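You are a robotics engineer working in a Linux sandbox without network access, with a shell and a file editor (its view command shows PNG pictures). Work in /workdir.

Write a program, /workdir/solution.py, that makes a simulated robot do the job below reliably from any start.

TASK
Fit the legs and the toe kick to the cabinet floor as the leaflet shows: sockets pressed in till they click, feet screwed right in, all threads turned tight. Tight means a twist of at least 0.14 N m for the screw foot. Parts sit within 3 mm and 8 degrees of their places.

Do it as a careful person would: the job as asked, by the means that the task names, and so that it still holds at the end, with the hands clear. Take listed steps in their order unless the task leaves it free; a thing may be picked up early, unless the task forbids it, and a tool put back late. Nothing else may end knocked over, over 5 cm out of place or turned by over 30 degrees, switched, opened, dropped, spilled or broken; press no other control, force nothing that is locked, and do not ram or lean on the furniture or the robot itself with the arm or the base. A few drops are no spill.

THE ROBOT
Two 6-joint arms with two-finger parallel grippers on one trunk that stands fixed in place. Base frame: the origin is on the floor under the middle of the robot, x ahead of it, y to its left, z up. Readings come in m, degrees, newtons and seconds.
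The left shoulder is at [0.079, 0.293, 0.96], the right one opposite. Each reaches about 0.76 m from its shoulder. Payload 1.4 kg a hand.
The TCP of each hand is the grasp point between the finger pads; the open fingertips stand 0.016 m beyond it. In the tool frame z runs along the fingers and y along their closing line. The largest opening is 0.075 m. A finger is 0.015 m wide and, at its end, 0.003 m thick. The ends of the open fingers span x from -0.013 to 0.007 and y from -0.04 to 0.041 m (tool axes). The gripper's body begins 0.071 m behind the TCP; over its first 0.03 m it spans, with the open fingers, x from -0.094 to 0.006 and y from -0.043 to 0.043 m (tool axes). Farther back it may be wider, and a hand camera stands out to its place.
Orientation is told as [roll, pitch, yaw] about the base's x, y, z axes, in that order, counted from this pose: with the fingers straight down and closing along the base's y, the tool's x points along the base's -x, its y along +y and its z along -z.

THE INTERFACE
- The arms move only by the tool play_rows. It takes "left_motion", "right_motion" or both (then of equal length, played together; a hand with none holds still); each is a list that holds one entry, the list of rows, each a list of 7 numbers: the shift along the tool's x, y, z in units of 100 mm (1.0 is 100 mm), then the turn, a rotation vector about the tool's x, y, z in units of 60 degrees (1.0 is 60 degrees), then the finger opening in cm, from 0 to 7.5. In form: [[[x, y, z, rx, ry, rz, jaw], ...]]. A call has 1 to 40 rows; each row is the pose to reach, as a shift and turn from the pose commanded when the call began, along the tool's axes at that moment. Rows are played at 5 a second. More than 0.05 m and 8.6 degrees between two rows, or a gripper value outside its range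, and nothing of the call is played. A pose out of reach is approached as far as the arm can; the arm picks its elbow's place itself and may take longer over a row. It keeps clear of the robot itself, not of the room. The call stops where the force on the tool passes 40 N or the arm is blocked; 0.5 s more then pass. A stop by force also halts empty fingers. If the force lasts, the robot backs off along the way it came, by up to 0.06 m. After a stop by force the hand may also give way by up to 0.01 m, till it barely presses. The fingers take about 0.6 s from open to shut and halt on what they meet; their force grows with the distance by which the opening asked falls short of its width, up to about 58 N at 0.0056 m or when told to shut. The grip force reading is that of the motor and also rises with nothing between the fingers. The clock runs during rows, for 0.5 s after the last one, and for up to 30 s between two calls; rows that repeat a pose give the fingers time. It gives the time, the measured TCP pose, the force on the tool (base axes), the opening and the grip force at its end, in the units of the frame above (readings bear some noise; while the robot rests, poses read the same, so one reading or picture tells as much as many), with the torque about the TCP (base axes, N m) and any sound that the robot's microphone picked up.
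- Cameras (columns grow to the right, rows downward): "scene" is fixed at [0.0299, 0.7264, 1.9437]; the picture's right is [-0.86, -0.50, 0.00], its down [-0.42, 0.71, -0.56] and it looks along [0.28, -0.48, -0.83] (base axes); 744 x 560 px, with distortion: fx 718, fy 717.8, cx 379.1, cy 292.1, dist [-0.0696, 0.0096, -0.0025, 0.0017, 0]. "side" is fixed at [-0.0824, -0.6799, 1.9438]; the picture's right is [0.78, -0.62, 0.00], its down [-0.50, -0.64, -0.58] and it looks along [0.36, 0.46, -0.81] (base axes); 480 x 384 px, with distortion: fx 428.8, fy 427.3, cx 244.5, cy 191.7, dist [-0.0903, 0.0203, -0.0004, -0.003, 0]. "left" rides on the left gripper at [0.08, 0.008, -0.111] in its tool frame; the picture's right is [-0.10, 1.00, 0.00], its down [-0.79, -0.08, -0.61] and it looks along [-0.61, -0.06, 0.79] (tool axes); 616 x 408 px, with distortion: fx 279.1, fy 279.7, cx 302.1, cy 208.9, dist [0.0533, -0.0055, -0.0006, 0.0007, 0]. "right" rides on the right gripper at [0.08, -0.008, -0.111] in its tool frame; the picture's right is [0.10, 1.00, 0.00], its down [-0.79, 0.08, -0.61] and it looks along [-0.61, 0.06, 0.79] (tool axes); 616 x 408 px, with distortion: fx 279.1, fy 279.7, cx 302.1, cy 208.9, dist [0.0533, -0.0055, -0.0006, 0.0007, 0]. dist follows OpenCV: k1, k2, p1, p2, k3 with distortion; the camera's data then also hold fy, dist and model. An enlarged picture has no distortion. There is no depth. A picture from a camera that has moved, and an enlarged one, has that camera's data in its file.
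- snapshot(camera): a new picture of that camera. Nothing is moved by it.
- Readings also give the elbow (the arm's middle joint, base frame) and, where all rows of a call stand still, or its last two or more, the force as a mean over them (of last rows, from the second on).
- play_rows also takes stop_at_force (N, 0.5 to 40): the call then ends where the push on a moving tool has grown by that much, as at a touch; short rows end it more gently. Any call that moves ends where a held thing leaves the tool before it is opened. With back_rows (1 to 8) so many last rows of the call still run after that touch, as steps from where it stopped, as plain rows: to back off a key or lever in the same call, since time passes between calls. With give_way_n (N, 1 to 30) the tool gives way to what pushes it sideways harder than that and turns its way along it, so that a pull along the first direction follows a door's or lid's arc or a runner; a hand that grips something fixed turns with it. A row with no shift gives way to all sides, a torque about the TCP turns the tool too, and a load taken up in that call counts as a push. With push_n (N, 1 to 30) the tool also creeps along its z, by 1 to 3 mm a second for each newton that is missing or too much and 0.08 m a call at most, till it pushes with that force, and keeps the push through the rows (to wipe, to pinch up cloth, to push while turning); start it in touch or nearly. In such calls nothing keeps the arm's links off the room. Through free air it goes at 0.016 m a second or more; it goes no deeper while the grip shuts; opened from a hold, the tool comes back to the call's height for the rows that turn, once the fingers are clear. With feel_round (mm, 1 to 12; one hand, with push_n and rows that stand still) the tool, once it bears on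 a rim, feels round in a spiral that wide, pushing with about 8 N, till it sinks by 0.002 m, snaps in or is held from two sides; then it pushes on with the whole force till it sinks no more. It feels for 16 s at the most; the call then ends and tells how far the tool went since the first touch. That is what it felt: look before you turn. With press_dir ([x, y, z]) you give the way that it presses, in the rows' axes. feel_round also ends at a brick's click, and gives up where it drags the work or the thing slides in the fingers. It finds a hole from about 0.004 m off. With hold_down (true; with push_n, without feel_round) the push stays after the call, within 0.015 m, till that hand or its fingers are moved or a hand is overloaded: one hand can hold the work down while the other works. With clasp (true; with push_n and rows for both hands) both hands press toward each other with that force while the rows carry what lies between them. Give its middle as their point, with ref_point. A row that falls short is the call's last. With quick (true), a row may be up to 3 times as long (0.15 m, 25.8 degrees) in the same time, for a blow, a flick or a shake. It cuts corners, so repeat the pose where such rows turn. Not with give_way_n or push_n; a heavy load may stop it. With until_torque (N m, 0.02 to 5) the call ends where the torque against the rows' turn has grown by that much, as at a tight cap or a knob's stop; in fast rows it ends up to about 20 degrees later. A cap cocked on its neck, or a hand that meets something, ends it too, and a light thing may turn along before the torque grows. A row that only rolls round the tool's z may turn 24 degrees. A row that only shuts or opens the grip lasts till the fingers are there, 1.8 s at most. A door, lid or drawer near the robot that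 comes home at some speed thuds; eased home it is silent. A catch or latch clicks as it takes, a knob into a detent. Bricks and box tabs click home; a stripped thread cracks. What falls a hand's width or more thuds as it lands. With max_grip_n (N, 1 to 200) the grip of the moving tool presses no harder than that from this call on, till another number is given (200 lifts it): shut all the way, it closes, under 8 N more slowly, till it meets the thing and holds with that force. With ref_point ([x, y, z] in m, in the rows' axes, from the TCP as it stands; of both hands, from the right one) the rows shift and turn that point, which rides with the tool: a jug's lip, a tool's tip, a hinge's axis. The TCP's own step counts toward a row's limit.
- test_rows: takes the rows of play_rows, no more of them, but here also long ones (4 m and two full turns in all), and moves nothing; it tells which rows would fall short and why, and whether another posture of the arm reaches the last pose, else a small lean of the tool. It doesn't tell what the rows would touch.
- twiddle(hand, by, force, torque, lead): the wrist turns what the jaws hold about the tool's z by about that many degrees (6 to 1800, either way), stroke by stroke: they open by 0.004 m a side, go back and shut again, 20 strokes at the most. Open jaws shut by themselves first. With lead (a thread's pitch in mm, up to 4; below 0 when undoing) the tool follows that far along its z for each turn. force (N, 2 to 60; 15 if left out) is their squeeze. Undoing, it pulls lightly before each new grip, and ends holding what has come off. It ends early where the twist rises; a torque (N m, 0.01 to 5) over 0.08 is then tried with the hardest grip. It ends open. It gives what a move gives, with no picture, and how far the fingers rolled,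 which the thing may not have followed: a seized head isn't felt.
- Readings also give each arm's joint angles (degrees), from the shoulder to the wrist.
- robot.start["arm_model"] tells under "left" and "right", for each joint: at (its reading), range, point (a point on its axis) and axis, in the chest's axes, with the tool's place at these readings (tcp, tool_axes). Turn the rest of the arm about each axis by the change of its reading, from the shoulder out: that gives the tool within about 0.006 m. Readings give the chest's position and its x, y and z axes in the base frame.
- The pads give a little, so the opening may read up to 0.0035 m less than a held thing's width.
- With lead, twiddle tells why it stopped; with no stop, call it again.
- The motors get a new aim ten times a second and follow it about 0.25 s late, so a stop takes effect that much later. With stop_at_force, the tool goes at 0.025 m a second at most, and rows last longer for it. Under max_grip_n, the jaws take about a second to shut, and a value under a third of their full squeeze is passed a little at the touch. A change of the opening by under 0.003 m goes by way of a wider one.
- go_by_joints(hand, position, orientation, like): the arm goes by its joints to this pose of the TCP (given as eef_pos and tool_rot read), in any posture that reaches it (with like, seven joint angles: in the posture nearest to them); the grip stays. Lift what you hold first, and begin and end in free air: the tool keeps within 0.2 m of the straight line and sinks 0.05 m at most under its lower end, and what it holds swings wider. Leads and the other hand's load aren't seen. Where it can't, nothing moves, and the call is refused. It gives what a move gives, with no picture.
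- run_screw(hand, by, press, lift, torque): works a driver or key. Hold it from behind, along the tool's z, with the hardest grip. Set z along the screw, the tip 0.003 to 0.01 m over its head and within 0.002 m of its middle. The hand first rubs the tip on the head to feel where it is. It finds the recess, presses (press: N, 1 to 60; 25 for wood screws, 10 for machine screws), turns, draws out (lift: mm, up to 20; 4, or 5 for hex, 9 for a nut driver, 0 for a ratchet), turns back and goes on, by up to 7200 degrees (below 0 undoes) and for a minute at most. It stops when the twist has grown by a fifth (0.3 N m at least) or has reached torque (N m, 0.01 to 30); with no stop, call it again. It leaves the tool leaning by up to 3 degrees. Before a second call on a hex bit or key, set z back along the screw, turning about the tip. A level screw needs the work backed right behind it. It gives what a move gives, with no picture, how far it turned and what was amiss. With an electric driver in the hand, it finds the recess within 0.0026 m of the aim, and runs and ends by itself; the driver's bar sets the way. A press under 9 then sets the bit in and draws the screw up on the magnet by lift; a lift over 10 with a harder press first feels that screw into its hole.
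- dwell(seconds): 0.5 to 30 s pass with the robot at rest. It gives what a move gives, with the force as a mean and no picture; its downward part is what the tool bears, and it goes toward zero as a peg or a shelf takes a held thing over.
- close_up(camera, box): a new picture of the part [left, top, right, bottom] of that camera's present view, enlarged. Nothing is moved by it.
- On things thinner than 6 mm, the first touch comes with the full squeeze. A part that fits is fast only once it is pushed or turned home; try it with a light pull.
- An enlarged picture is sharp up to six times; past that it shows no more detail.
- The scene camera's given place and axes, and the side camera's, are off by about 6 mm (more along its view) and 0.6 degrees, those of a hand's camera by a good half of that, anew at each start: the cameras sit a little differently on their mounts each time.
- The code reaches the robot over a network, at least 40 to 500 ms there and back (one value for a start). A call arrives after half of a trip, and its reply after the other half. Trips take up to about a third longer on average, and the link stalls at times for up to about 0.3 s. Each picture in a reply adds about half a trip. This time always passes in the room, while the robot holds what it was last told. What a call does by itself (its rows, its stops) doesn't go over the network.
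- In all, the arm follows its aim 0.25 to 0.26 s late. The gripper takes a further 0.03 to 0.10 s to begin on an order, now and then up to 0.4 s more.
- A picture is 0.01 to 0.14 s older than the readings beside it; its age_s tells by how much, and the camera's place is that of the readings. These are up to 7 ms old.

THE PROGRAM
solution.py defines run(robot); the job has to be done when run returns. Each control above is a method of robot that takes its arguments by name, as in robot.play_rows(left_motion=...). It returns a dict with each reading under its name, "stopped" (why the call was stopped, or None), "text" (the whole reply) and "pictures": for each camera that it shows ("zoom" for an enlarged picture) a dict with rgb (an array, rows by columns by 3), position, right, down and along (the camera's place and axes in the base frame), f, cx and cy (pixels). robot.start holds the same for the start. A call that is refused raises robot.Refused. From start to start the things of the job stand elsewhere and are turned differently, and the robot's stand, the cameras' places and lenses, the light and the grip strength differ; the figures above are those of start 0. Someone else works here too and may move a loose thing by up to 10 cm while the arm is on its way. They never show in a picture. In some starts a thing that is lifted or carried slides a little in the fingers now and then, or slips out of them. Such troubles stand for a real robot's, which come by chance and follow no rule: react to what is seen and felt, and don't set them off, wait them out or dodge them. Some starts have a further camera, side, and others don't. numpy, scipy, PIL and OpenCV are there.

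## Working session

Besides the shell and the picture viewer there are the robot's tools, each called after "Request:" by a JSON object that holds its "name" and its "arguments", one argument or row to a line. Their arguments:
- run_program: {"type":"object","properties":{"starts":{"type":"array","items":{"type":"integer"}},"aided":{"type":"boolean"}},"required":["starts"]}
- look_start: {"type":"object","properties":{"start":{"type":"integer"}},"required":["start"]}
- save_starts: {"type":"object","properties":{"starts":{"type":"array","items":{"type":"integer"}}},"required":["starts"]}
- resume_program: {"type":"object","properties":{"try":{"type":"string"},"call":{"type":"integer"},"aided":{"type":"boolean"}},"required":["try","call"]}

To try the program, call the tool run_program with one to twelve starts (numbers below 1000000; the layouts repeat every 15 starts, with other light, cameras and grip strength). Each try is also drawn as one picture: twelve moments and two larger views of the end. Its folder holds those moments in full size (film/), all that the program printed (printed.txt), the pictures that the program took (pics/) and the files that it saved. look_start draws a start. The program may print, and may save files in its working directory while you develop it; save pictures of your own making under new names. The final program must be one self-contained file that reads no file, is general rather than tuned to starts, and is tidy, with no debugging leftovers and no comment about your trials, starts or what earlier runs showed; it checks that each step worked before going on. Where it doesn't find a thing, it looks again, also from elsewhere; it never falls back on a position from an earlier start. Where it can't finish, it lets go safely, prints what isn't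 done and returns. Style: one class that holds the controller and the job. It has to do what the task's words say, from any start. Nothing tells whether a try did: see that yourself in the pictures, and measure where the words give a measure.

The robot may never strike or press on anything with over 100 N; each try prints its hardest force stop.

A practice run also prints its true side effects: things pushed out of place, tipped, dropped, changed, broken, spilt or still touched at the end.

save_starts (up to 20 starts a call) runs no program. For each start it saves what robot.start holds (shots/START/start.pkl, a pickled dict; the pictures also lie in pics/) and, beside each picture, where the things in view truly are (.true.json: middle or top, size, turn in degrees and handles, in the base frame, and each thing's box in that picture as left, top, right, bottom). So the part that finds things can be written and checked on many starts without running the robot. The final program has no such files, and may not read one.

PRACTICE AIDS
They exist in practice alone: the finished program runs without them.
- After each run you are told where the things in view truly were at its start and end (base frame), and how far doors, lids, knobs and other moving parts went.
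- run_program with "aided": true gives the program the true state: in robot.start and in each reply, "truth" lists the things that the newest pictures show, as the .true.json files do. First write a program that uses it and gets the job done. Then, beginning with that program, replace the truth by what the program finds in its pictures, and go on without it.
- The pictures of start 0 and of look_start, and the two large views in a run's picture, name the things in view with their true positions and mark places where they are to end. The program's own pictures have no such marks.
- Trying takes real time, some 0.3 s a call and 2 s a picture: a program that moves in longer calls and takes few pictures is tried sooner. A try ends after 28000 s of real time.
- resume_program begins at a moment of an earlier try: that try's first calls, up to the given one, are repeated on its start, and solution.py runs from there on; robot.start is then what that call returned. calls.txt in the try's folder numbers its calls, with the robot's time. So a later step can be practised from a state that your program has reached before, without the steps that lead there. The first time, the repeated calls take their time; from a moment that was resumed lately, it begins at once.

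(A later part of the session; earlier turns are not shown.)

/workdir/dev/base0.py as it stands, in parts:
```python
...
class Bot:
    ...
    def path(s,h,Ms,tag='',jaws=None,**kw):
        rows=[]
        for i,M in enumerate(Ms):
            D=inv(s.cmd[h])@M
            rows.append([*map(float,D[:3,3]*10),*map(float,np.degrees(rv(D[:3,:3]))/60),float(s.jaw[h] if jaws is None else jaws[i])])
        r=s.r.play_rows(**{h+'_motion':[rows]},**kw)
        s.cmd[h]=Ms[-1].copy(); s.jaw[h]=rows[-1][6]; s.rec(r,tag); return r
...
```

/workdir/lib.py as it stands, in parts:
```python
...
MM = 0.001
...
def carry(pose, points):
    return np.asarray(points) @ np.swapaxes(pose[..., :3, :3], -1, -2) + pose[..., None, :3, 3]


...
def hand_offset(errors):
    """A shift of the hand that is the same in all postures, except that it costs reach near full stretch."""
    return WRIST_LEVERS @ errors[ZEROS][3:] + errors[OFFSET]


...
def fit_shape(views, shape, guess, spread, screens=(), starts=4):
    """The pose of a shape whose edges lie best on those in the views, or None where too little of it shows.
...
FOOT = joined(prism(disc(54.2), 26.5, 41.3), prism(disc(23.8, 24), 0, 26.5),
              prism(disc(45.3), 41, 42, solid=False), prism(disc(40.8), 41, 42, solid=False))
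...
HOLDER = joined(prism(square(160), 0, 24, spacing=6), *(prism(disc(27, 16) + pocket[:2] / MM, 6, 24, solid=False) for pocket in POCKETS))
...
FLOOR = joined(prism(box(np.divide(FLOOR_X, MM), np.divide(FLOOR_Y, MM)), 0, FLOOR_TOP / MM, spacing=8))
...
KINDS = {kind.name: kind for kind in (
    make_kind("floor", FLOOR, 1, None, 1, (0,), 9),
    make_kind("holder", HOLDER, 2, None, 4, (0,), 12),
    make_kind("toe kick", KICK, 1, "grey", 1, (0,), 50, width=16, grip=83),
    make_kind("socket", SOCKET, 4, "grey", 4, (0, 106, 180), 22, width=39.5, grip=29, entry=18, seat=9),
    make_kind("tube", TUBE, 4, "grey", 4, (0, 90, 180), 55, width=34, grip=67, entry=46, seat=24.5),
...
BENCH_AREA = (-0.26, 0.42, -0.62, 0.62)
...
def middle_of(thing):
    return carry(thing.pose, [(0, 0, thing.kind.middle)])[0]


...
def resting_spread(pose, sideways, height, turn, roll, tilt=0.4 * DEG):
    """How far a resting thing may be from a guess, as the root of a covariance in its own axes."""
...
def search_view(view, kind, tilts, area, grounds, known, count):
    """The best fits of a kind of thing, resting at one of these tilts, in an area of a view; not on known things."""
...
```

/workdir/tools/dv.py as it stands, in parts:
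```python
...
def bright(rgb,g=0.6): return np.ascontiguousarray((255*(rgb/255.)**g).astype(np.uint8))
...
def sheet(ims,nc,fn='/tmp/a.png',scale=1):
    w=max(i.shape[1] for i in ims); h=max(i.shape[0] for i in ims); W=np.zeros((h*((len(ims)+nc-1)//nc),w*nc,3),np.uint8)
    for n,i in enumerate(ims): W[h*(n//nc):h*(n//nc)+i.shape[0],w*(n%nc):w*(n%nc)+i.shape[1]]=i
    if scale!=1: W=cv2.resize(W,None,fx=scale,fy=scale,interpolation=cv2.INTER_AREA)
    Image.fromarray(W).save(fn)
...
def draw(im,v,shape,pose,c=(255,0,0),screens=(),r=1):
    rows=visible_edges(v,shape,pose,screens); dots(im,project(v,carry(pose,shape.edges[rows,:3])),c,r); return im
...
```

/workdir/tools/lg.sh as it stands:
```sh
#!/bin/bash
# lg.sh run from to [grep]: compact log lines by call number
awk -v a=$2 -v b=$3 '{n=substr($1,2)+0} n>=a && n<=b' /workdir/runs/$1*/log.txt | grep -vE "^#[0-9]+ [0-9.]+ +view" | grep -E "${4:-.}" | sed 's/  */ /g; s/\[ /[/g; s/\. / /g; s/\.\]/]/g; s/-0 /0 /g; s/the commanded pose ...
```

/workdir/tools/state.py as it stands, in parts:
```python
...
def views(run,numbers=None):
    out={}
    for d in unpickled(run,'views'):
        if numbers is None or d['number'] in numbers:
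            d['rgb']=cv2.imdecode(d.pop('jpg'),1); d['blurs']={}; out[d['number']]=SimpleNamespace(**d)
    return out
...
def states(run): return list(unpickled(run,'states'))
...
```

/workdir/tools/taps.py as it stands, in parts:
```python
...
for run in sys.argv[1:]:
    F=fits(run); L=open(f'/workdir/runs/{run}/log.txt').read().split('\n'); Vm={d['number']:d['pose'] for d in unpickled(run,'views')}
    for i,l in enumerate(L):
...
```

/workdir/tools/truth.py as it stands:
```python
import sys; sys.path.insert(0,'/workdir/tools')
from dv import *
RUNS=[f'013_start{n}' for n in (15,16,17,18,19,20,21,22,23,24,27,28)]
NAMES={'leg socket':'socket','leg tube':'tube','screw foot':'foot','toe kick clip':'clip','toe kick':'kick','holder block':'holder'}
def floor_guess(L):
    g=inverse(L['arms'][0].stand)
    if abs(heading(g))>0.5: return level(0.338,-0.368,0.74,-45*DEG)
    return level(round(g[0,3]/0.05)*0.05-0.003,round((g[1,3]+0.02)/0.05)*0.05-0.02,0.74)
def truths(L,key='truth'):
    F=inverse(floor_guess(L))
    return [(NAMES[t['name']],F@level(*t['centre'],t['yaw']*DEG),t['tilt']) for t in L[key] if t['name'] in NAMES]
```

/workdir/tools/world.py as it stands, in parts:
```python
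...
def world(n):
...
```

```bash
cd /workdir; W=230 tools/lg.sh 018_start35 188 215; cat tools/mock.py; cat tools/dv.py
```

```text
#188 265.1 l set_gap<release 1 tcp [-75.9 121.3 95.2] off [0.8 0.1 0.6 0.1 -0.1 0.1] F [-0.8 1.2 -0.5] T [0.03 0.01 0 ] gap 52.9 0.0
#189 266.7 l move<release 5 tcp [-76.3 120.8 135.7] off [0.4 -0.4 -5.5 0.4 0.2 0.1] F [-0.6 0.8 -1.7] T [-0.05 -0.02 -0.02] gap 52.9 0.0
#190 266.7 fit37 leave_on_leg<deliver TUBE v[57] moved [-1 0.8 -0.1 0.5 0.2 0.3] at [-75.1 119.5 24.4 0.2 0.5 -89.8] score 0.88 n 128
#190 266.7 STEP 1 x tube real 649 cpu 65
#191 271.0 l travel<go_over 14 tcp [-30.1 467.7 117.8] off [0.2 -0.4 2.7 0 -0.1 -0.3] F [0.8 -0.8 1.1] T [0.04 0.01 -0.03] gap 51.8 0.1
#192 271.0 fit38 refit<look_closely TUBE v[58] moved [3.8 4.5 3.2 0.8 -0.2 -2.5] at [-22.5 475 3 1 -0.1 10.1] score 0.88 n 178
#193 272.2 l travel<go_over 2 tcp [-28.8 469.8 118.3] off [-1.9 -1.9 0 0.1 0 0 ] F [-2 -1 -0.5] T [0.01 0.04 0.03] gap 51.8 0.1
#193 272.2 GRASP left tube [-23 474 58] pitch 25 joints [17 13 133 10 -3 -5]
#194 273.2 l move<close_on 2 tcp [-23.7 472.5 108 ] off [3.2 0.8 3.2 0.3 -0.4 0.1] F [0.4 -0.4 0.6] T [0 0.04 0.02] gap 51.8 0.0
#195 274.8 l move<close_on 5 tcp [-25.9 472 73.4] off [1 0.2 0.2 0.1 -0.1 -0.2] F [0.4 0.1 0.2] T [-0.01 0.01 0.03] gap 51.8 0.0
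#196 276.2 l set_gap<close_on 1 tcp [-26.3 471.7 72.2] off [0.6 0 -1 0 0.1 -0.2] F [-1.1 0.3 1.7] T [0 0.03 0.03] gap 32.8 58.2
#197 277.8 l move<fetch 5 load [-24.6 473.2 42.4] off [-0.6 -1.3 -6.6 -0.4 0.9 -0.2] F [-1.6 -1.4 -3.5] T [-0.01 -0.05 0 ] gap 32.8 58.1
#198 277.8 fit39 regard_load<fetch TUBE v[59] moved [0.5 -0.9 0.5 0.3 -0.3 0.9] at [-23.8 472.7 42.7 1 0.3 11.1] score 0.94 n 148
#199 284.0 l travel<take_aim 27 load [-74.3 -119.1 74.6] off [0.7 1 3.6 -0.1 0 0.3] F [-4 7.4 -0.1] T [0.09 0.06 0 ] gap 32.8 57.4
#200 284.0 fit40 regard_load<take_aim TUBE v[60] moved [0.2 0.2 0 0.2 -0.2 5.5] at [-73.9 -118.3 73.2 0.3 0 -84.3] score 0.94 n 140
#200 284.0 fit41 take_aim<deliver SOCKET v[60] moved [-2.2 -1.5 0 0 0 -0.2] at [-77.2 -121.5 9 0 0 0 ] score 0.74 n 197
#201 285.6 l tap<feel_in 4 load [-76.4 -121.3 48.9] off [0.9 -0.1 -1.1 0.2 0.1 0.4] F [-0.5 -0.8 -0.6] T [0.01 0.02 0 ] gap 32.8 58.1
#202 287.0 l tap<feel_in 3 load [-77.2 -121.4 42.3] off [3.8 -8.3 16.5 -2.9 -1.3 0.2] F [-5.8 9.2 1.8] T [-0.06 -0.13 0.09] gap 32.8 58.3
#202 287.0 tap tap [0 0.1 -3.7]
#203 288.4 l push_home<feel_in 4 load [-76.2 -121.6 41.9] off [3.2 -5.6 27.6 -2.4 -1.3 0.3] F [2.7 -5.8 9.7] T [0.21 0.09 0.13] gap 32.8 57.9
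#204 289.3 l bear<push_home 2 load [-76.5 -121.5 40.9] off [5.9 -11.8 38.6 -4.5 -2.2 0.2] F [-3.4 8.6 9.5] T [0.14 -0.13 0.11] gap 32.8 58.3
#205 290.4 l bear<push_home 2 load [-75.5 -122.4 25.9] off [1.2 0.5 0.1 0 0 0.1] F [2.5 -3.7 1.2] T [-0.06 0.02 -0.06] gap 32.8 57.8 !! stopped in row 2 (left hand): the force on the tool passed its limit at 40 N (the readings are
#205 290.4 RESULT push_home True
#205 290.4 RESULT feel_in True
#206 291.1 l release<leave_on_leg 1 load [-75.7 -122 25.6] off [1.1 0.8 -0.2 0.1 0 0.1] F [1.5 -2.7 1.8] T [0.03 0.03 0 ] gap 32.8 57.9
#207 292.1 l set_gap<release 1 tcp [-76.2 -116.5 93.9] off [0.5 1.7 -0.6 0.3 0.1 0.2] F [-1.1 1.5 -0.4] T [-0.04 0.02 -0.01] gap 52.8 0.0
#208 293.7 l move<release 5 tcp [-76.3 -117.6 140.5] off [0.5 0.6 -0.4 0.4 0.2 0.1] F [-6.3 11.2 -2.1] T [-0.12 -0.04 0.01] gap 52.8 0.0
#209 293.7 fit42 leave_on_leg<deliver TUBE v[61] moved [-1.1 1.5 0.1 0.1 0.3 -0.1] at [-76.7 -120.9 24.6 -0.1 0.3 -87.3] score 0.91 n 128
#209 293.7 STEP 2 x clip real 693 cpu 66
#210 300.3 l travel<park 25 tcp [-237.3 559.8 258.4] off [0.1 -1.1 7.6 0.4 0.1 -0.5] F [1.1 1 2.1] T [-0.06 0.01 -0.06] gap 52.8 0.0
#211 304.3 r travel<go_over 17 tcp [135.4 -317.7 68.9] off [1.4 0.4 -2 0.1 -0.4 -0.3] F [-2.8 0.6 0.2] T [-0.01 -0.06 0 ] gap 59.8 0.0
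#212 304.3 fit43 refit<look_closely CLIP v[62] moved [-0.9 -3.3 3.3 -0.3 0.1 0.1] at [134.4 -319.8 3.5 0 0.3 94.8] score 0.85 n 159
#213 305.4 r travel<go_over 2 tcp [134.1 -318.9 70.1] off [1 2.3 -4.2 0.4 -0.2 -0.2] F [-2.2 0.2 -1.1] T [0.04 -0.02 -0.03] gap 59.8 0.1
#213 305.4 GRASP right clip [134 -320 12] pitch 5 joints [-5 69 46 68 5 -52]
#214 306.4 r move<close_on 2 tcp [131.2 -321.3 62.5] off [-2 -0.1 1.8 -0.1 0.5 0.2] F [-7.4 0.8 0.4] T [0.02 -0.04 0.01] gap 59.8 0.1
#215 308.0 r move<close_on 5 tcp [133.9 -321.7 31.7] off [0.8 -0.6 2.5 -0.2 -0.3 0.3] F [-0.3 1.3 -0.3] T [0 0.03 0.03] gap 59.8 0.0
"""Runs the planner through a layout with perfect sight and touch.  mock.py N [J4 zero deg] [leaflet x]"""
import sys,time,os,traceback; sys.path.insert(0,'/workdir/tools')
from world import *
import lib
class Refused(Exception): pass
def perfect(views,shape,guess,spread,screens=(),starts=4): return SimpleNamespace(pose=guess.copy(),score=0.9,count=999,merit=0.9)
lib.fit_shape=perfect
class Mock(CabinetFitter):
    def __init__(s,n,dx=None,leaf=0.29,verbose=False):
        start=pickle.load(open(f'/workdir/shots/{n}/start.pkl','rb')); super().__init__(SimpleNamespace(start=start,Refused=Refused))
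        s.reading=dict(start); s.reading['stopped']=None; s.cmd={h:s.read_pose(h) for h in HANDS}; s.n=n; s.leaf=leaf; s.dx=dx; s.next_width=0; s.verbose=verbose
        s.calls=s.pics=0; s.trace=[]; s.turned=0; s.worst=(1,None); s.truth=None; s.where=''
    def call(s,control,**a):
        s.calls+=1; s.reading['time_s']+=0.8
        for arm in s.arms:
            h=arm.name
            if control=='go_by_joints' and a['hand']==h:
                s.cmd[h]=rigid(Rotation.from_euler('xyz',a['orientation'],degrees=True).as_matrix()@FINGERS_DOWN,a['position'])
            elif f'{h}_motion' in a:
                rows=np.array(a[f'{h}_motion'][0]); s.reading['time_s']+=0.2*len(rows)
                P=s.cmd[h]@from_twist(np.c_[rows[:,:3]/10,rows[:,3:6]*60*DEG]); st=to_twist(inverse(np.vstack([[s.cmd[h]],P[:-1]]))@P); k=3 if a.get('quick') else 1
                assert np.linalg.norm(st[:,:3],axis=1).max()<0.05*k and np.linalg.norm(st[:,3:],axis=1).max()<8.6*DEG*k and 0<=rows[:,6].min() and rows[:,6].max()<=7.5,(st,rows)
                s.cmd[h]=P[-1]; s.reading[f'{h}_finger_gap']=max(rows[-1,6]/100,s.next_width*(rows[-1,6]==0))
                q,stretch=backward(arm.links,P); room=min((q-arm.links.limits[:,0]).min(),(arm.links.limits[:,1]-q).min())
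                if room<-1*DEG or stretch.min()<-0.001: s.note('LIMIT %s %.0f %.0f'%(s.where,room/DEG,stretch.min()*1000))
                own=own_clearance(arm,q,hand_balls(arm,s.width(arm))).min()
                if own<0: s.note('SELF %s %.0f'%(s.where,own*1000))
                if arm.load: 
                    own=own_clearance(arm,q,load_balls(arm.load)).min()
                    if own<0: s.note('LOADSELF %s %.0f'%(s.where,own*1000))
                if s.truth:
                    c=clearance(arm,q,hand_balls(arm,max(s.width(arm),0)),s.bodies(*s.ignore)).min()
                    if c<-0.001 and s.where not in('bear',): s.note('HIT %s %.0f'%(s.where,c*1000))
            s.reading[f'{h}_eef_pos']=s.cmd[h][:3,3]; s.reading[f'{h}_tool_rot']=Rotation.from_matrix(s.cmd[h][:3,:3]@FINGERS_DOWN).as_euler('xyz',degrees=True)
            s.note_joints(arm,backward(arm.links,s.read_pose(h))[0])
    ignore=()
    def note(s,t):
        if not s.trace or s.trace[-1].split()[:2]!=t.split()[:2]:
            s.trace.append(t)
            if s.verbose: print('  %.0f cpu %.0f'%(s.reading['time_s'],time.process_time()),t,flush=True)
    def leaning(s,*a,**k): return np.zeros(6)
    def photo(s,name,points=None,margin=0.15):
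        s.pics+=1; s.reading['time_s']+=0.4; return SimpleNamespace(pose=s.camera_pose(name),name=name)
    def find_floor(s):
        fn=f'/workdir/tools/found{s.n}.pkl'
        if os.path.exists(fn):
            F=pickle.load(open(fn,'rb')); s.things0=[SimpleNamespace(kind=KINDS[k],pose=P) for k,P in F['things']]
            for arm,old in zip(s.arms,F['arms']):
                arm.stand=old.stand
        else:
            f,s.things0=world(s.n)
            for arm,old in zip(s.arms,f.arms): arm.stand=old.stand
        if s.dx is not None:
            for arm in s.arms: arm.errors[3]=s.dx*DEG
        s.stands={k:s.arms[0].stand@v for k,v in s.stands.items()}
    def find_leaflet(s): s.fixtures['leaflet']=(LEAFLET_ROOM,shift(s.leaf))
    def sight_holes(s,arm): s.photo(arm.name); arm.sightings.append(0)
    def follow_floor(s): pass
    def check_open_legs(s,views): pass
    def spot_things(s,views):
        if not s.truth: s.truth=True; s.loose=s.things0
    def close_on(s,arm,thing,hand,width):
        s.next_width=width; s.ignore=(thing,); s.where='close'
        z=-hand[:3,2]; s.note('%s%s(%.0f,%.0f)p%.0f'%(arm.name[0].upper(),thing.kind.name,*(middle_of(thing)[:2]*1000),np.arccos(z[2])/DEG))
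        super().close_on(arm,thing,hand,width); s.ignore=(); s.where=''
    def set_down(s,arm,prospects):
        super().set_down(arm,prospects); s.note('down(%.0f,%.0f)t%.0f'%(*(middle_of(s.loose[-1])[:2]*1000),lean(s.loose[-1].pose)/DEG))
    def release(s,arm,rise):
        s.ignore=tuple(s.loose[-1:]); s.where='release'; super().release(arm,rise); s.ignore=(); s.where=''
    def bear(s,*a): s.where='bear'; super().bear(*a); s.where=''
    def feel_in(s,arm,entry):
        s.reading['time_s']+=14; s.move(arm,shift(z=arm.load.kind.seat-arm.load.kind.entry)@entry@inverse(arm.load.grip))
        s.note('leg%d p%.0f'%(np.linalg.norm(LEGS-entry[:2,3],axis=1).argmin(),np.arccos(-s.pose(arm)[2,2])/DEG)); return True
    def screw(s,leg):
        foot=s.fitted['foot',leg]; arc=s.screw_arc(foot); s.ignore=(foot,); s.where='screw'
        s.note('screw%s %.0f p%.0f'%(arc.arm.name[0].upper(),arc.stroke/DEG,180-lean(arc.grasp)/DEG)); super().screw(leg); s.ignore=(); s.where=''
    def see_foot(s,arm,foot): s.photo(arm.name); return foot.pose[2,3]
    def grip_foot(s,arm,force): s.next_width=0.054; super().grip_foot(arm,force); s.reading[arm.name+'_torque']=[0,0,0.5*(force>99)]
    def spin_foot(s,arc,h,a): s.ignore[0].pose[2,3]=super().spin_foot(arc,h,a); return s.ignore[0].pose[2,3]
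if __name__=='__main__':
    dx=None if len(sys.argv)<3 or sys.argv[2]=='own' else float(sys.argv[2]); leaf=float(sys.argv[3]) if len(sys.argv)>3 else 0.29
    lib.MOST_SETBACKS=3
    for n in map(int,sys.argv[1].split(',')):
        t=time.process_time(); m=Mock(n,dx,leaf,verbose=',' not in sys.argv[1])
        try: m.work()
        except Exception: traceback.print_exc()
        print('==',n,'sim %.0f cpu %.0f calls %d pics %d'%(m.reading['time_s'],time.process_time()-t,m.calls,m.pics),' '.join(m.trace) if not m.verbose else '',flush=True)
import sys,pickle; sys.path.insert(0,'/workdir')
from lib import *
from PIL import Image
np.set_printoptions(precision=4,suppress=True,linewidth=200)
def mmdeg(t): return (np.asarray(t) * np.r_[[1000] * 3, [1 / DEG] * 3]).round(2)
def load(run): 
    import glob
    return pickle.load(open(glob.glob(f'/workdir/runs/{run}*/log.pkl')[0],'rb'))
def bright(rgb,g=0.6): return np.ascontiguousarray((255*(rgb/255.)**g).astype(np.uint8))
def line(im,v,P,c=(255,0,0),closed=False):
    cv2.polylines(im,[(project(v,np.asarray(P,float))*8).round().astype(np.int32)],closed,c,1,cv2.LINE_AA,3)
def dots(im,px,c=(255,0,0),r=1):
    for p in px: cv2.circle(im,tuple((p*8).round().astype(int)),int(r*8),c,-1,cv2.LINE_AA,3)
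def sheet(ims,nc,fn='/tmp/a.png',scale=1):
    w=max(i.shape[1] for i in ims); h=max(i.shape[0] for i in ims); W=np.zeros((h*((len(ims)+nc-1)//nc),w*nc,3),np.uint8)
    for n,i in enumerate(ims): W[h*(n//nc):h*(n//nc)+i.shape[0],w*(n%nc):w*(n%nc)+i.shape[1]]=i
    if scale!=1: W=cv2.resize(W,None,fx=scale,fy=scale,interpolation=cv2.INTER_AREA)
    Image.fromarray(W).save(fn)
def wire(im,v,pose,pts,c=(255,0,0)):
    pts=np.array(pts,float); h=ConvexHull(pts); E={}
    for s,n in zip(h.simplices,h.equations):
        for a,b in((0,1),(1,2),(0,2)): E.setdefault(tuple(sorted((s[a],s[b]))),[]).append(n[:3])
    for e,n in E.items():
        if n[0]@n[1]<0.999: line(im,v,carry(pose,pts[list(e)]),c)
def boxpts(x,y,z): return np.array(list(itertools.product(x,y,z)))*MM
def prep(V):
    for v in V: v.blurs={}; v.screens=getattr(v,'screens',[])
    return V
def draw(im,v,shape,pose,c=(255,0,0),screens=(),r=1):
    rows=visible_edges(v,shape,pose,screens); dots(im,project(v,carry(pose,shape.edges[rows,:3])),c,r); return im
def fit_dims(make,dims,groups,spread,fixed=(),iters=6):
    """groups: list of (views,pose); every view gets its own small camera slack"""
    dims=dict(dims); names=[k for k in dims if k not in fixed]
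    items=[(v,P.copy()) for V,P in groups for v in V]
    for it in range(iters):
        S=make(**dims); D=[(make(**{**dims,k:dims[k]+1e-3}).edges[:,:3]-S.edges[:,:3])/1e-3 for k in names]
        A=[];b=[];n=len(items); out=[]
        for i,(v,P) in enumerate(items):
            f=fit_shape([v],S,P,spread if it==0 else spread*0.5); P[:]=f.pose; out.append(round(f.score,2))
            p=edge_profiles(v,S,P,2.5*MM if it<3 else 1.5*MM); o,w=edge_peaks(p); sg=(0.9 if it<2 else 0.5 if it<4 else 0.3)*MM
            bel=w*np.exp(-0.5*(o/sg)**2); bel/=bel.sum(1,keepdims=True)+0.08; W=bel.sum(1); t=(bel*o).sum(1)/(W+1e-9)
            a=np.zeros((len(t),len(names)+6*n)); a[:,:len(names)]=np.stack([(d[p.rows]*p.moves[:,:3]).sum(1) for d in D],1); a[:,len(names)+6*i:len(names)+6*i+6]=p.moves*spread*0.4
            A.append(a*np.sqrt(W)[:,None]/(0.3*MM)); b.append(t*np.sqrt(W)/(0.3*MM))
        A=np.vstack(A); b=np.concatenate(b); H=np.linalg.inv(A.T@A+np.eye(A.shape[1])*np.r_[[0.5]*len(names),[1]*6*n]); x=H@A.T@b
        for k,d in zip(names,x): dims[k]+=d
    print(np.array(out),{k:(round(float(dims[k]),2),round(float(np.sqrt(H[j,j])),2)) for j,k in enumerate(names)})
    return dims,items
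```

```bash
cd /workdir; export OMP_NUM_THREADS=1 OPENBLAS_NUM_THREADS=1; cat tools/world.py; ls tools; for n in 30 33 38 39; do cat runs/018_start$n/printed.txt | head -8; done; cat > /tmp/t1.py <<'E'
import sys; sys.path.insert(0,'/workdir/tools')
from state import *
for n in (30,38,39,41,34,31,42):
    S=states(f'018_start{n}')
    print(n,[k for k,_ in S])
    st=S[1][1]
    for a in st['arms']: print('  ',a.name,(hand_offset(a.errors)*1000).round(),(carry(a.stand,[a.links.base])[0]*1000).round())
    print('  ',[(t.kind.name,*(middle_of(t)*1000).round().astype(int).tolist()) for t in st['loose']])
E
timeout 100 python3 /tmp/t1.py
```

```text
import sys,json,glob; sys.path.insert(0,'/workdir/tools')
from truth import *
CENTRES={0:(.45,-.02),1:(.40,-.07),2:(.40,-.12),3:(.40,-.02),4:(.50,-.07),5:(.40,-.07),6:(.40,.03),7:(.339,-.369),8:(.45,.08),9:(.45,-.07),10:(.35,-.02),11:(.40,-.02),12:(.50,-.12),13:(.40,-.02),14:(.45,-.02)}
def world(n):
    s=pickle.load(open(f'/workdir/shots/{n}/start.pkl','rb')); F=level(CENTRES[n][0]-0.003,CENTRES[n][1],0.74,-45*DEG*(n==7))
    f=CabinetFitter(SimpleNamespace(start=s))
    for a in f.arms: a.stand=inverse(F); a.sightings=[0]*9
    T={}
    for fn in glob.glob(f'/workdir/shots/{n}/pics/*.true.json'):
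        j=json.load(open(fn)); j=j if isinstance(j,list) else [v for v in j.values() if isinstance(v,list)][0]
        for t in j:
            if t['name'] in NAMES: T[t['name'],tuple(t['centre'])]=t
    things=[]
    for t in T.values():
        k=NAMES[t['name']]; kind=KINDS['toe kick' if k=='kick' else k]; P=inverse(F)@level(*t['centre'],t['yaw']*DEG); tilt=0
        if k=='holder': continue
        if k=='clip': P=P@spin(2,np.pi/2)@shift(x=8*MM)
        if k=='kick': P=P@spin(2,np.pi/2)@shift(x=4*MM)
        if t['tilt']>5: tilt=90 if k=='tube' else 60; P=P@spin(2,TURN)
        P[2,3]=round(t['foot_top_z'][0]-0.74,3) if not tilt else 0.018*(abs(P[1,3])<0.18 and P[0,3]<0.12)
        things.append(SimpleNamespace(kind=kind,pose=P@resting(kind,tilt),fitted=False,tilt=tilt))
    things+=[SimpleNamespace(kind=KINDS['holder'],pose=shift(0.025,y),fitted=False,tilt=0) for y in(-0.31,0.31)]
    return f,things
TURN=np.pi/2
cam.py
conv.py
dv.py
edit.py
fitkin.py
fitkin2.py
found0.pkl
found1.pkl
found12.pkl
found13.pkl
found2.pkl
found3.pkl
found4.pkl
found5.pkl
found6.pkl
found7.pkl
found8.pkl
found9.pkl
layouts.py
lg.sh
mock.py
models.py
models2.py
mont.py
ortho.py
pnp.py
pnp2.py
state.py
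survey_test.py
taps.py
truth.py
world.py
Setback: the tube isn't where it was seen.
Setback: the tube isn't where it was seen.
Setback: the fingers didn't close on the clip.
Not done: 1 x clip, 4 x foot, 4 x screwing a foot tight, the toe kick.
t 2504.0 real 3685 cpu 424
Setback: the clip isn't seen in the hand.
Setback: the clip isn't seen in the hand.
Setback: the clip isn't seen in the hand.
Setback: the toe kick doesn't go down on the tabs.
Setback: the left arm was stopped: stopped in row 1 (left hand): the held thing left the tool; the commanded pose is now the measured one.
Setback: the toe kick isn't in its place.
Not done: the toe kick.
t 1590.6 real 2919 cpu 178
Setback: the fingers didn't close on the clip.
Setback: no clip can be brought to its place.
Setback: no clip can be brought to its place.
Setback: no clip can be brought to its place.
Setback: no clip can be brought to its place.
Setback: no clip can be brought to its place.
Not done: 1 x clip, 4 x foot, 4 x screwing a foot tight, the toe kick.
t 678.4 real 1147 cpu 130
Setback: no foot can be brought to its place.
Setback: the foot isn't where it was seen.
Setback: the foot isn't where it was seen.
Setback: no foot can be brought to its place.
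Setback: no foot can be brought to its place.
Setback: no foot can be brought to its place.
Not done: 1 x foot, 1 x screwing a foot tight, the toe kick.
t 982.2 real 1908 cpu 244
30 [39, 50, 56, 67, 73, 84, 102, 121, 142, 162, 184, 202, 220, 238, 258, 277, 297, 307, 318, 336, 355, 375, 393, 411, 429, 447, 465, 484, 503, 520, 540, 558, 575, 593, 611, 629, 647, 664, 683, 701, 720, 738, 756, 773, 791, 809, 826, 843, 861, 878, 896, 914, 932, 949, 966, 983, 1002, 1020, 1040, 1058, 1076, 1094, 1111, 1130, 1148, 1166, 1183, 1201, 1218, 1237, 1255, 1273, 1291, 1309, 1327, 1344, 1361, 1380, 1398, 1415, 1434, 1451, 1469, 1486, 1503, 1521, 1539, 1558, 1576, 1595, 1614, 1632, 1651, 1669, 1691]
   left [12. -2. -4.] [-384.  325.  220.]
   right [-17.   0.   3.] [-385. -275.  220.]
   [('holder', 24, -284, 12), ('holder', 26, 311, 11), ('toe kick', 197, 7, 50), ('tube', 201, 259, 54), ('tube', -31, 452, 56), ('tube', -113, 331, 58), ('foot', 179, -247, 30), ('foot', -27, -245, 37), ('clip', 325, -349, 10), ('clip', 119, -439, 10), ('foot', -16, -427, 31), ('foot', -128, -445, 30), ('socket', -119, -237, 22), ('socket', -122, -341, 21), ('socket', -128, 455, 22), ('tube', 40, 179, 16), ('socket', -113, 242, 22)]
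38 [39, 50, 69, 91, 110, 131, 150, 169, 187, 207, 226, 248, 270, 282, 293, 293, 303, 320, 323, 334, 353, 356, 367, 367, 377, 377]
   left [-4. -1.  1.] [-368.  223.  220.]
   right [ 0.  1. -1.] [-365. -377.  220.]
   [('holder', 26, 310, 12), ('holder', 35, -288, 12), ('toe kick', 190, 2, 51), ('tube', 216, 261, 54), ('tube', 35, 438, 54), ('tube', -29, 454, 54), ('clip', 254, -288, 9), ('clip', 261, -103, 9), ('foot', -14, -331, 38), ('tube', -145, 434, 55), ('foot', 125, -432, 31), ('foot', -13, -436, 31), ('socket', -137, 346, 22), ('foot', 407, -62, 24), ('socket', -128, 251, 22), ('socket', -135, -271, 22), ('socket', -134, -378, 21)]
39 [39, 50, 69, 91, 110, 130, 149, 169, 189, 207, 229, 248, 267, 288, 307, 361, 379, 445, 448, 459, 465, 476, 482, 493, 511, 562, 562, 573, 573, 583, 583]
   left [ 5. -1. -2.] [-393.  375.  220.]
   right [-10.  -2.   2.] [-394. -225.  220.]
   [('holder', 26, -312, 11), ('holder', 41, 306, 11), ('toe kick', 205, -45, 51), ('tube', -4, 260, 60), ('clip', 276, -172, 10), ('clip', -59, -436, 9), ('foot', 182, -308, 31), ('tube', -122, 333, 54), ('tube', 119, 426, 55), ('tube', -173, 397, 54), ('foot', -81, -245, 33), ('socket', -102, 241, 22), ('socket', -38, 460, 22), ('socket', -163, -223, 23), ('socket', -134, -351, 21), ('foot', -256, 230, 27), ('foot', -207, 250, 26)]
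41 [39, 50, 69, 89, 108, 128, 149, 167, 185, 205, 227, 232, 243, 263, 282, 304, 323, 374, 393, 445, 465, 518, 518, 529, 529, 539, 539, 549, 549, 559, 559]
   left [ 4.  3. -0.] [-333.  322.  220.]
   right [ 7. -4. -1.] [-334. -278.  220.]
   [('holder', 27, 311, 11), ('toe kick', 188, 8, 49), ('holder', 27, -310, 12), ('tube', -107, 319, 55), ('tube', 184, 269, 54), ('tube', 256, 233, 55), ('clip', 271, -85, 9), ('foot', 312, -350, 31), ('tube', 48, 461, 54), ('clip', 208, -442, 10), ('foot', -73, -458, 31), ('foot', 182, -299, 30), ('socket', -130, -323, 22), ('foot', 340, -202, 26), ('socket', -107, 398, 22), ('socket', -122, 242, 22), ('socket', -125, -232, 21)]
34 [39, 50, 74, 100, 120, 142, 163, 183, 201, 220, 239, 259, 277, 300, 322, 381, 400, 478, 499, 550, 570, 573, 584, 584, 594, 594, 604, 604, 614, 614, 624, 624]
   left [-4.  1.  1.] [-433.  375.  220.]
   right [ 4.  1. -1.] [-434. -225.  220.]
   [('holder', 27, -310, 12), ('holder', 27, 312, 11), ('toe kick', 188, 6, 50), ('tube', 219, 233, 54), ('tube', 30, 213, 54), ('clip', 257, -222, 9), ('tube', -57, 432, 55), ('tube', -51, 488, 55), ('clip', 23, -446, 9), ('foot', 126, -455, 30), ('foot', 189, -305, 30), ('socket', -141, 338, 22), ('socket', -94, -443, 22), ('socket', -136, -248, 22), ('foot', 408, -349, 25), ('foot', -94, -323, 25), ('socket', -140, 238, 22)]
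31 [42, 53, 72, 92, 112, 133, 152, 171, 189, 207, 242, 261, 286, 307, 358, 377, 430, 437, 448, 466, 516, 534, 585, 604, 641]
   left [10. -1. -2.] [-339.  380.  220.]
   right [ 7.  1. -2.] [-338. -220.  220.]
   [('holder', 26, 311, 12), ('holder', 33, -278, 12), ('toe kick', 224, 8, 50), ('tube', 175, 294, 54), ('tube', 133, 235, 54), ('tube', -16, 442, 57), ('clip', 219, -367, 10), ('foot', 203, -266, 29), ('foot', -12, -230, 36), ('tube', -70, 437, 55), ('clip', 303, -435, 9), ('foot', -52, -432, 30), ('foot', 30, -433, 30), ('socket', -131, -333, 21), ('socket', -121, -238, 22), ('socket', -121, 339, 22), ('socket', -113, 253, 22)]
42 [42, 53, 72, 92, 111, 132, 152, 171, 191, 210, 230, 251, 275, 298, 321, 342, 401, 420, 495, 514, 565, 638, 656, 708, 718, 729, 749, 785]
   left [15.  0. -3.] [-446.  417.  220.]
   right [ 4. -5. -1.] [-446. -183.  220.]
   [('holder', 28, 310, 11), ('toe kick', 212, -78, 50), ('holder', 24, -282, 13), ('socket', -107, 288, 22), ('socket', -113, -229, 22), ('socket', -135, -341, 22), ('tube', 189, 247, 54), ('tube', 240, 329, 54), ('clip', 156, -323, 9), ('foot', -24, -241, 37), ('foot', 67, -235, 38), ('socket', -116, 380, 22), ('tube', -105, 467, 55), ('tube', 81, 454, 55), ('clip', 146, -423, 9), ('foot', 244, -395, 32), ('foot', -77, -439, 31)]
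```

```bash
cd /workdir; export OMP_NUM_THREADS=1 OPENBLAS_NUM_THREADS=1; cat tools/survey_test.py; cat > tools/sv.py <<'E'
"""sv.py RUN [index of survey]: the fixed views of a survey with what was accepted"""
import sys,re; sys.path.insert(0,'/workdir/tools')
from state import *
def survey_views(run,which=0):
    L=open(f'/workdir/runs/{run}/log.txt').read().split('\n'); ends=[i for i,l in enumerate(L) if ' SURVEY ' in l]; e=ends[which]
    s=max(i for i in range(e) if 'renew_order<survey' in L[i])
    ns=[int(re.search(r'view(\d+)',l).group(1)) for l in L[s:e] if re.search(r'  view\d+ ',l)]
    call=int(L[e].split()[0][1:]); st=[x for k,x in states(run) if k==call]
    return [v for v in views(run,set(ns)).values()],st[0]
if __name__=='__main__':
    ims=[]
    for run in sys.argv[1].split(','):
        V,st=survey_views(run,int(sys.argv[2]) if len(sys.argv)>2 else 0)
        for v in V[len(st['stands']):]:
            im=bright(v.rgb)
            for t in st['loose']: draw(im,v,t.kind.shape,t.pose,r=0.6)
            cv2.putText(im,f'{run[4:]} {v.name} {v.number}',(5,18),0,0.55,(0,255,0),2); ims.append(im)
    sheet(ims,3,scale=0.8)
E
timeout 100 python3 tools/sv.py 018_start39
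```

```text
import sys,time; sys.path.insert(0,'/workdir/tools')
from truth import *
import lib
def one(run,only=None):
    L=load(run); n=int(run.split('start')[1])%15
    f=CabinetFitter(SimpleNamespace(start=pickle.load(open(f'/workdir/shots/{n}/start.pkl','rb'))))
    V=prep(L['views']); tiles=[v for v in V if v.tag=='tile']; hands=[v for v in V if v.tag=='survey']
    if only: tiles=tiles[:3]
    for v in hands: v.screens=finger_screens(v.tcp,OPEN)
    t=time.process_time()
    spread = np.r_[np.array([8, 15, 1]) * MM, np.array([0.1, 0.5, 0.4]) * DEG]
    f.spot_things(tiles); t1=time.process_time()-t; m1={k:f.missing(k) for k in KINDS if k!='floor' and f.missing(k)}
    used=0
    for v in hands:
        if any(f.missing(k) for k in KINDS if k!='floor'): f.spot_things([v]); used+=1
    m2={k:f.missing(k) for k in KINDS if k!='floor' and f.missing(k)}
    T=truths(L); bad=[]
    for th in f.loose:
        nm={'toe kick':'kick'}.get(th.kind.name,th.kind.name); mid=middle_of(th)
        c=[(np.linalg.norm(P[:2,3]-mid[:2]),tilt) for k,P,tilt in T if k==nm]
        d,tilt=min(c) if c else (9,0)
        if d>0.018 or abs(lean(th.pose)/DEG-tilt)>8 or tilt>5: bad.append((nm,mid.round(3),round(d*1000),round(lean(th.pose)/DEG),tilt))
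    print(run,n,'tiles %.0fs'%t1,m1,'hands',used,m2,'%.0fs'%(time.process_time()-t),bad,flush=True)
    if not only: pickle.dump(dict(things=[(t.kind.name,t.pose) for t in f.loose],arms=L['arms']),open(f'/workdir/tools/found{n}.pkl','wb'))
if __name__=='__main__':
    only=len(sys.argv)>2
    for r in RUNS[int(sys.argv[1])::2]: one(r,only)
```

View /tmp/a.png

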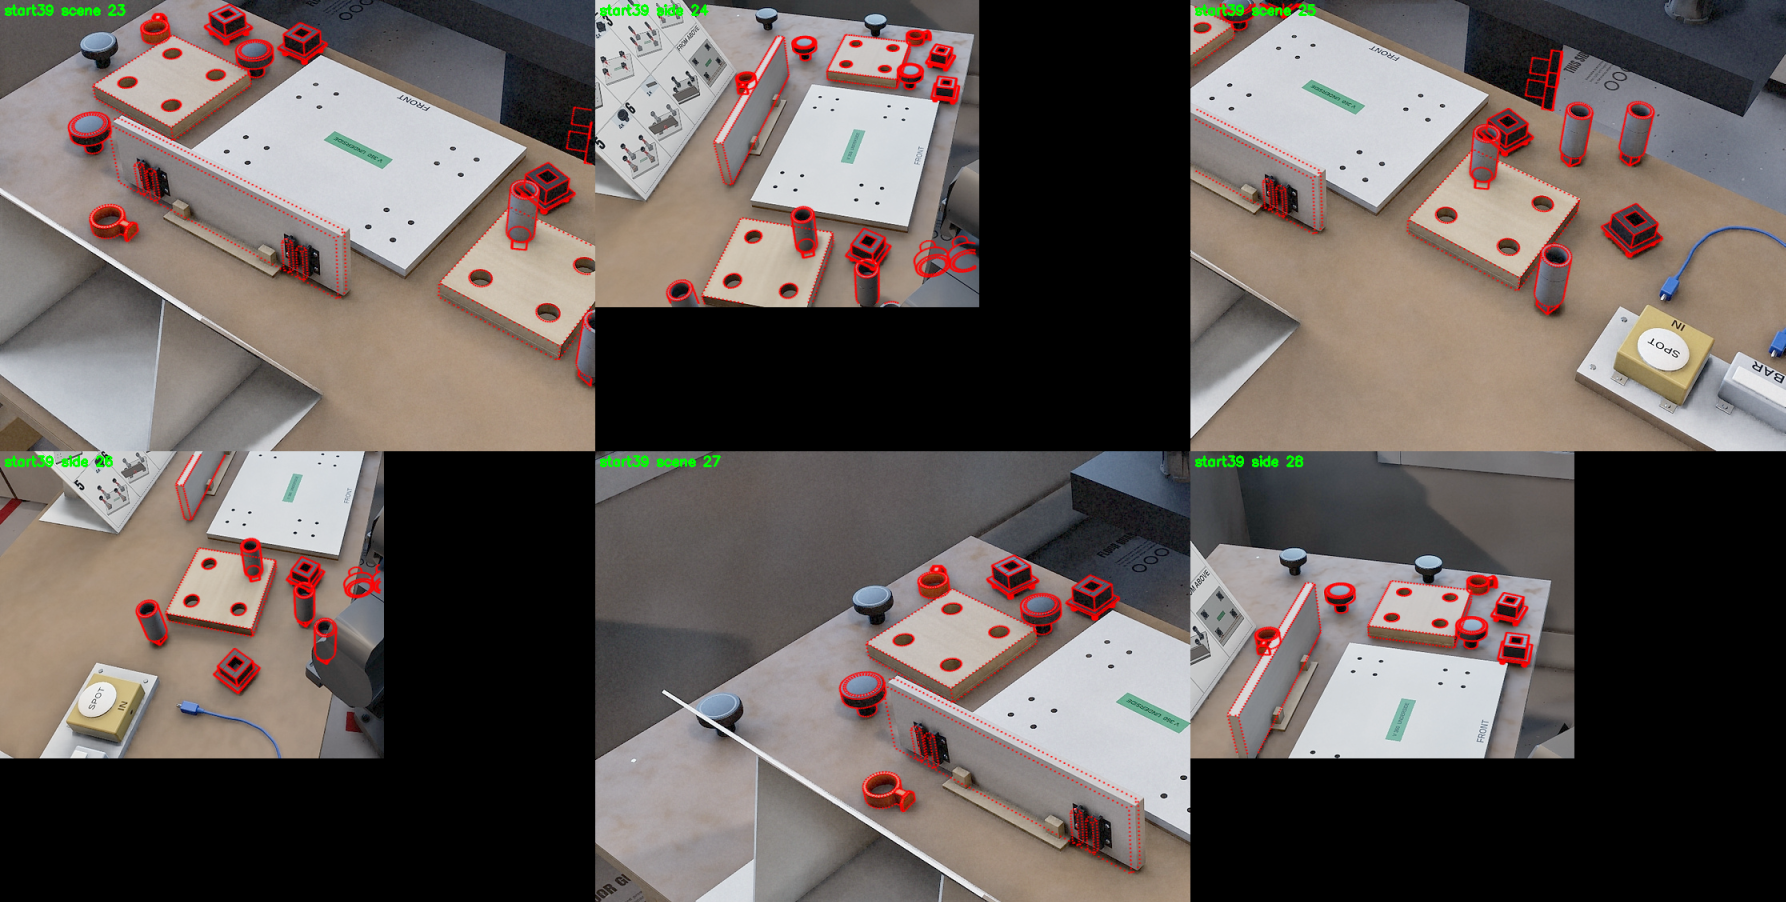

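```bash
cd /workdir; export OMP_NUM_THREADS=1 OPENBLAS_NUM_THREADS=1; cat > /tmp/t2.py <<'E'
import sys,time; sys.path.insert(0,'/workdir/tools')
from sv import *
import world, lib
run='018_start39'
V,st=survey_views(run); V=V[2:]
f,T=world.world(9)
print([(t.kind.name,*(middle_of(t)*1000).round().astype(int).tolist()) for t in T])
grounds=[(FLOOR,np.eye(4))]+[(HOLDER,t.pose) for t in st['loose'] if t.kind.name=='holder']
known=[t for t in st['loose'] if t.kind.name!='foot']
for v in V:
    t=time.process_time()
    fs=search_view(v,KINDS['foot'],(0,),BENCH_AREA,grounds,known,11)
    print(v.number,'%.1fs'%(time.process_time()-t),[(*(middle_of(f)*1000).round().astype(int).tolist(),round(f.score,2),round(float(f.rough),2)) for f in fs])
    for t in T:
        if t.kind.name=='foot':
            f=fit_shape([v],FOOT,t.pose,resting_spread(t.pose,4*MM,2*MM,.1,0),[])
            if f: print('     true',(middle_of(f)*1000).round(),round(f.score,2),f.count)
E
timeout 300 python3 /tmp/t2.py
```

```text
[('tube', -170, 397, 55), ('tube', -3, 261, 61), ('tube', -122, 334, 55), ('tube', 120, 427, 55), ('clip', 276, -173, 9), ('clip', -59, -436, 9), ('toe kick', 202, -39, 56), ('socket', -162, -223, 22), ('foot', -79, -244, 32), ('socket', -101, 241, 22), ('foot', 185, -306, 32), ('socket', -132, -349, 22), ('foot', 44, -445, 32), ('socket', -38, 460, 22), ('foot', 317, -417, 32), ('holder', 25, -310, 12), ('holder', 25, 310, 12)]
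23 0.4s [(182, -308, 31, np.float64(0.76), 0.54), (-82, -246, 31, np.float64(0.75), 0.58), (43, -446, 33, np.float64(0.66), 0.64), (-55, -227, 54, np.float64(0.45), 0.32), (-115, -180, 52, np.float64(0.41), 0.33), (-105, -320, 32, np.float64(0.4), 0.4), (-74, 268, 32, np.float64(0.35), 0.34)]Traceback (most recent call last):
  File "/tmp/t2.py", line 17, in <module>
    if f: print('     true',(middle_of(f)*1000).round(),round(f.score,2),f.count)
                             ~~~~~~~~~^^^
  File "/workdir/lib.py", line 639, in middle_of
    return carry(thing.pose, [(0, 0, thing.kind.middle)])[0]
                                     ^^^^^^^^^^
AttributeError: 'types.SimpleNamespace' object has no attribute 'kind'
```

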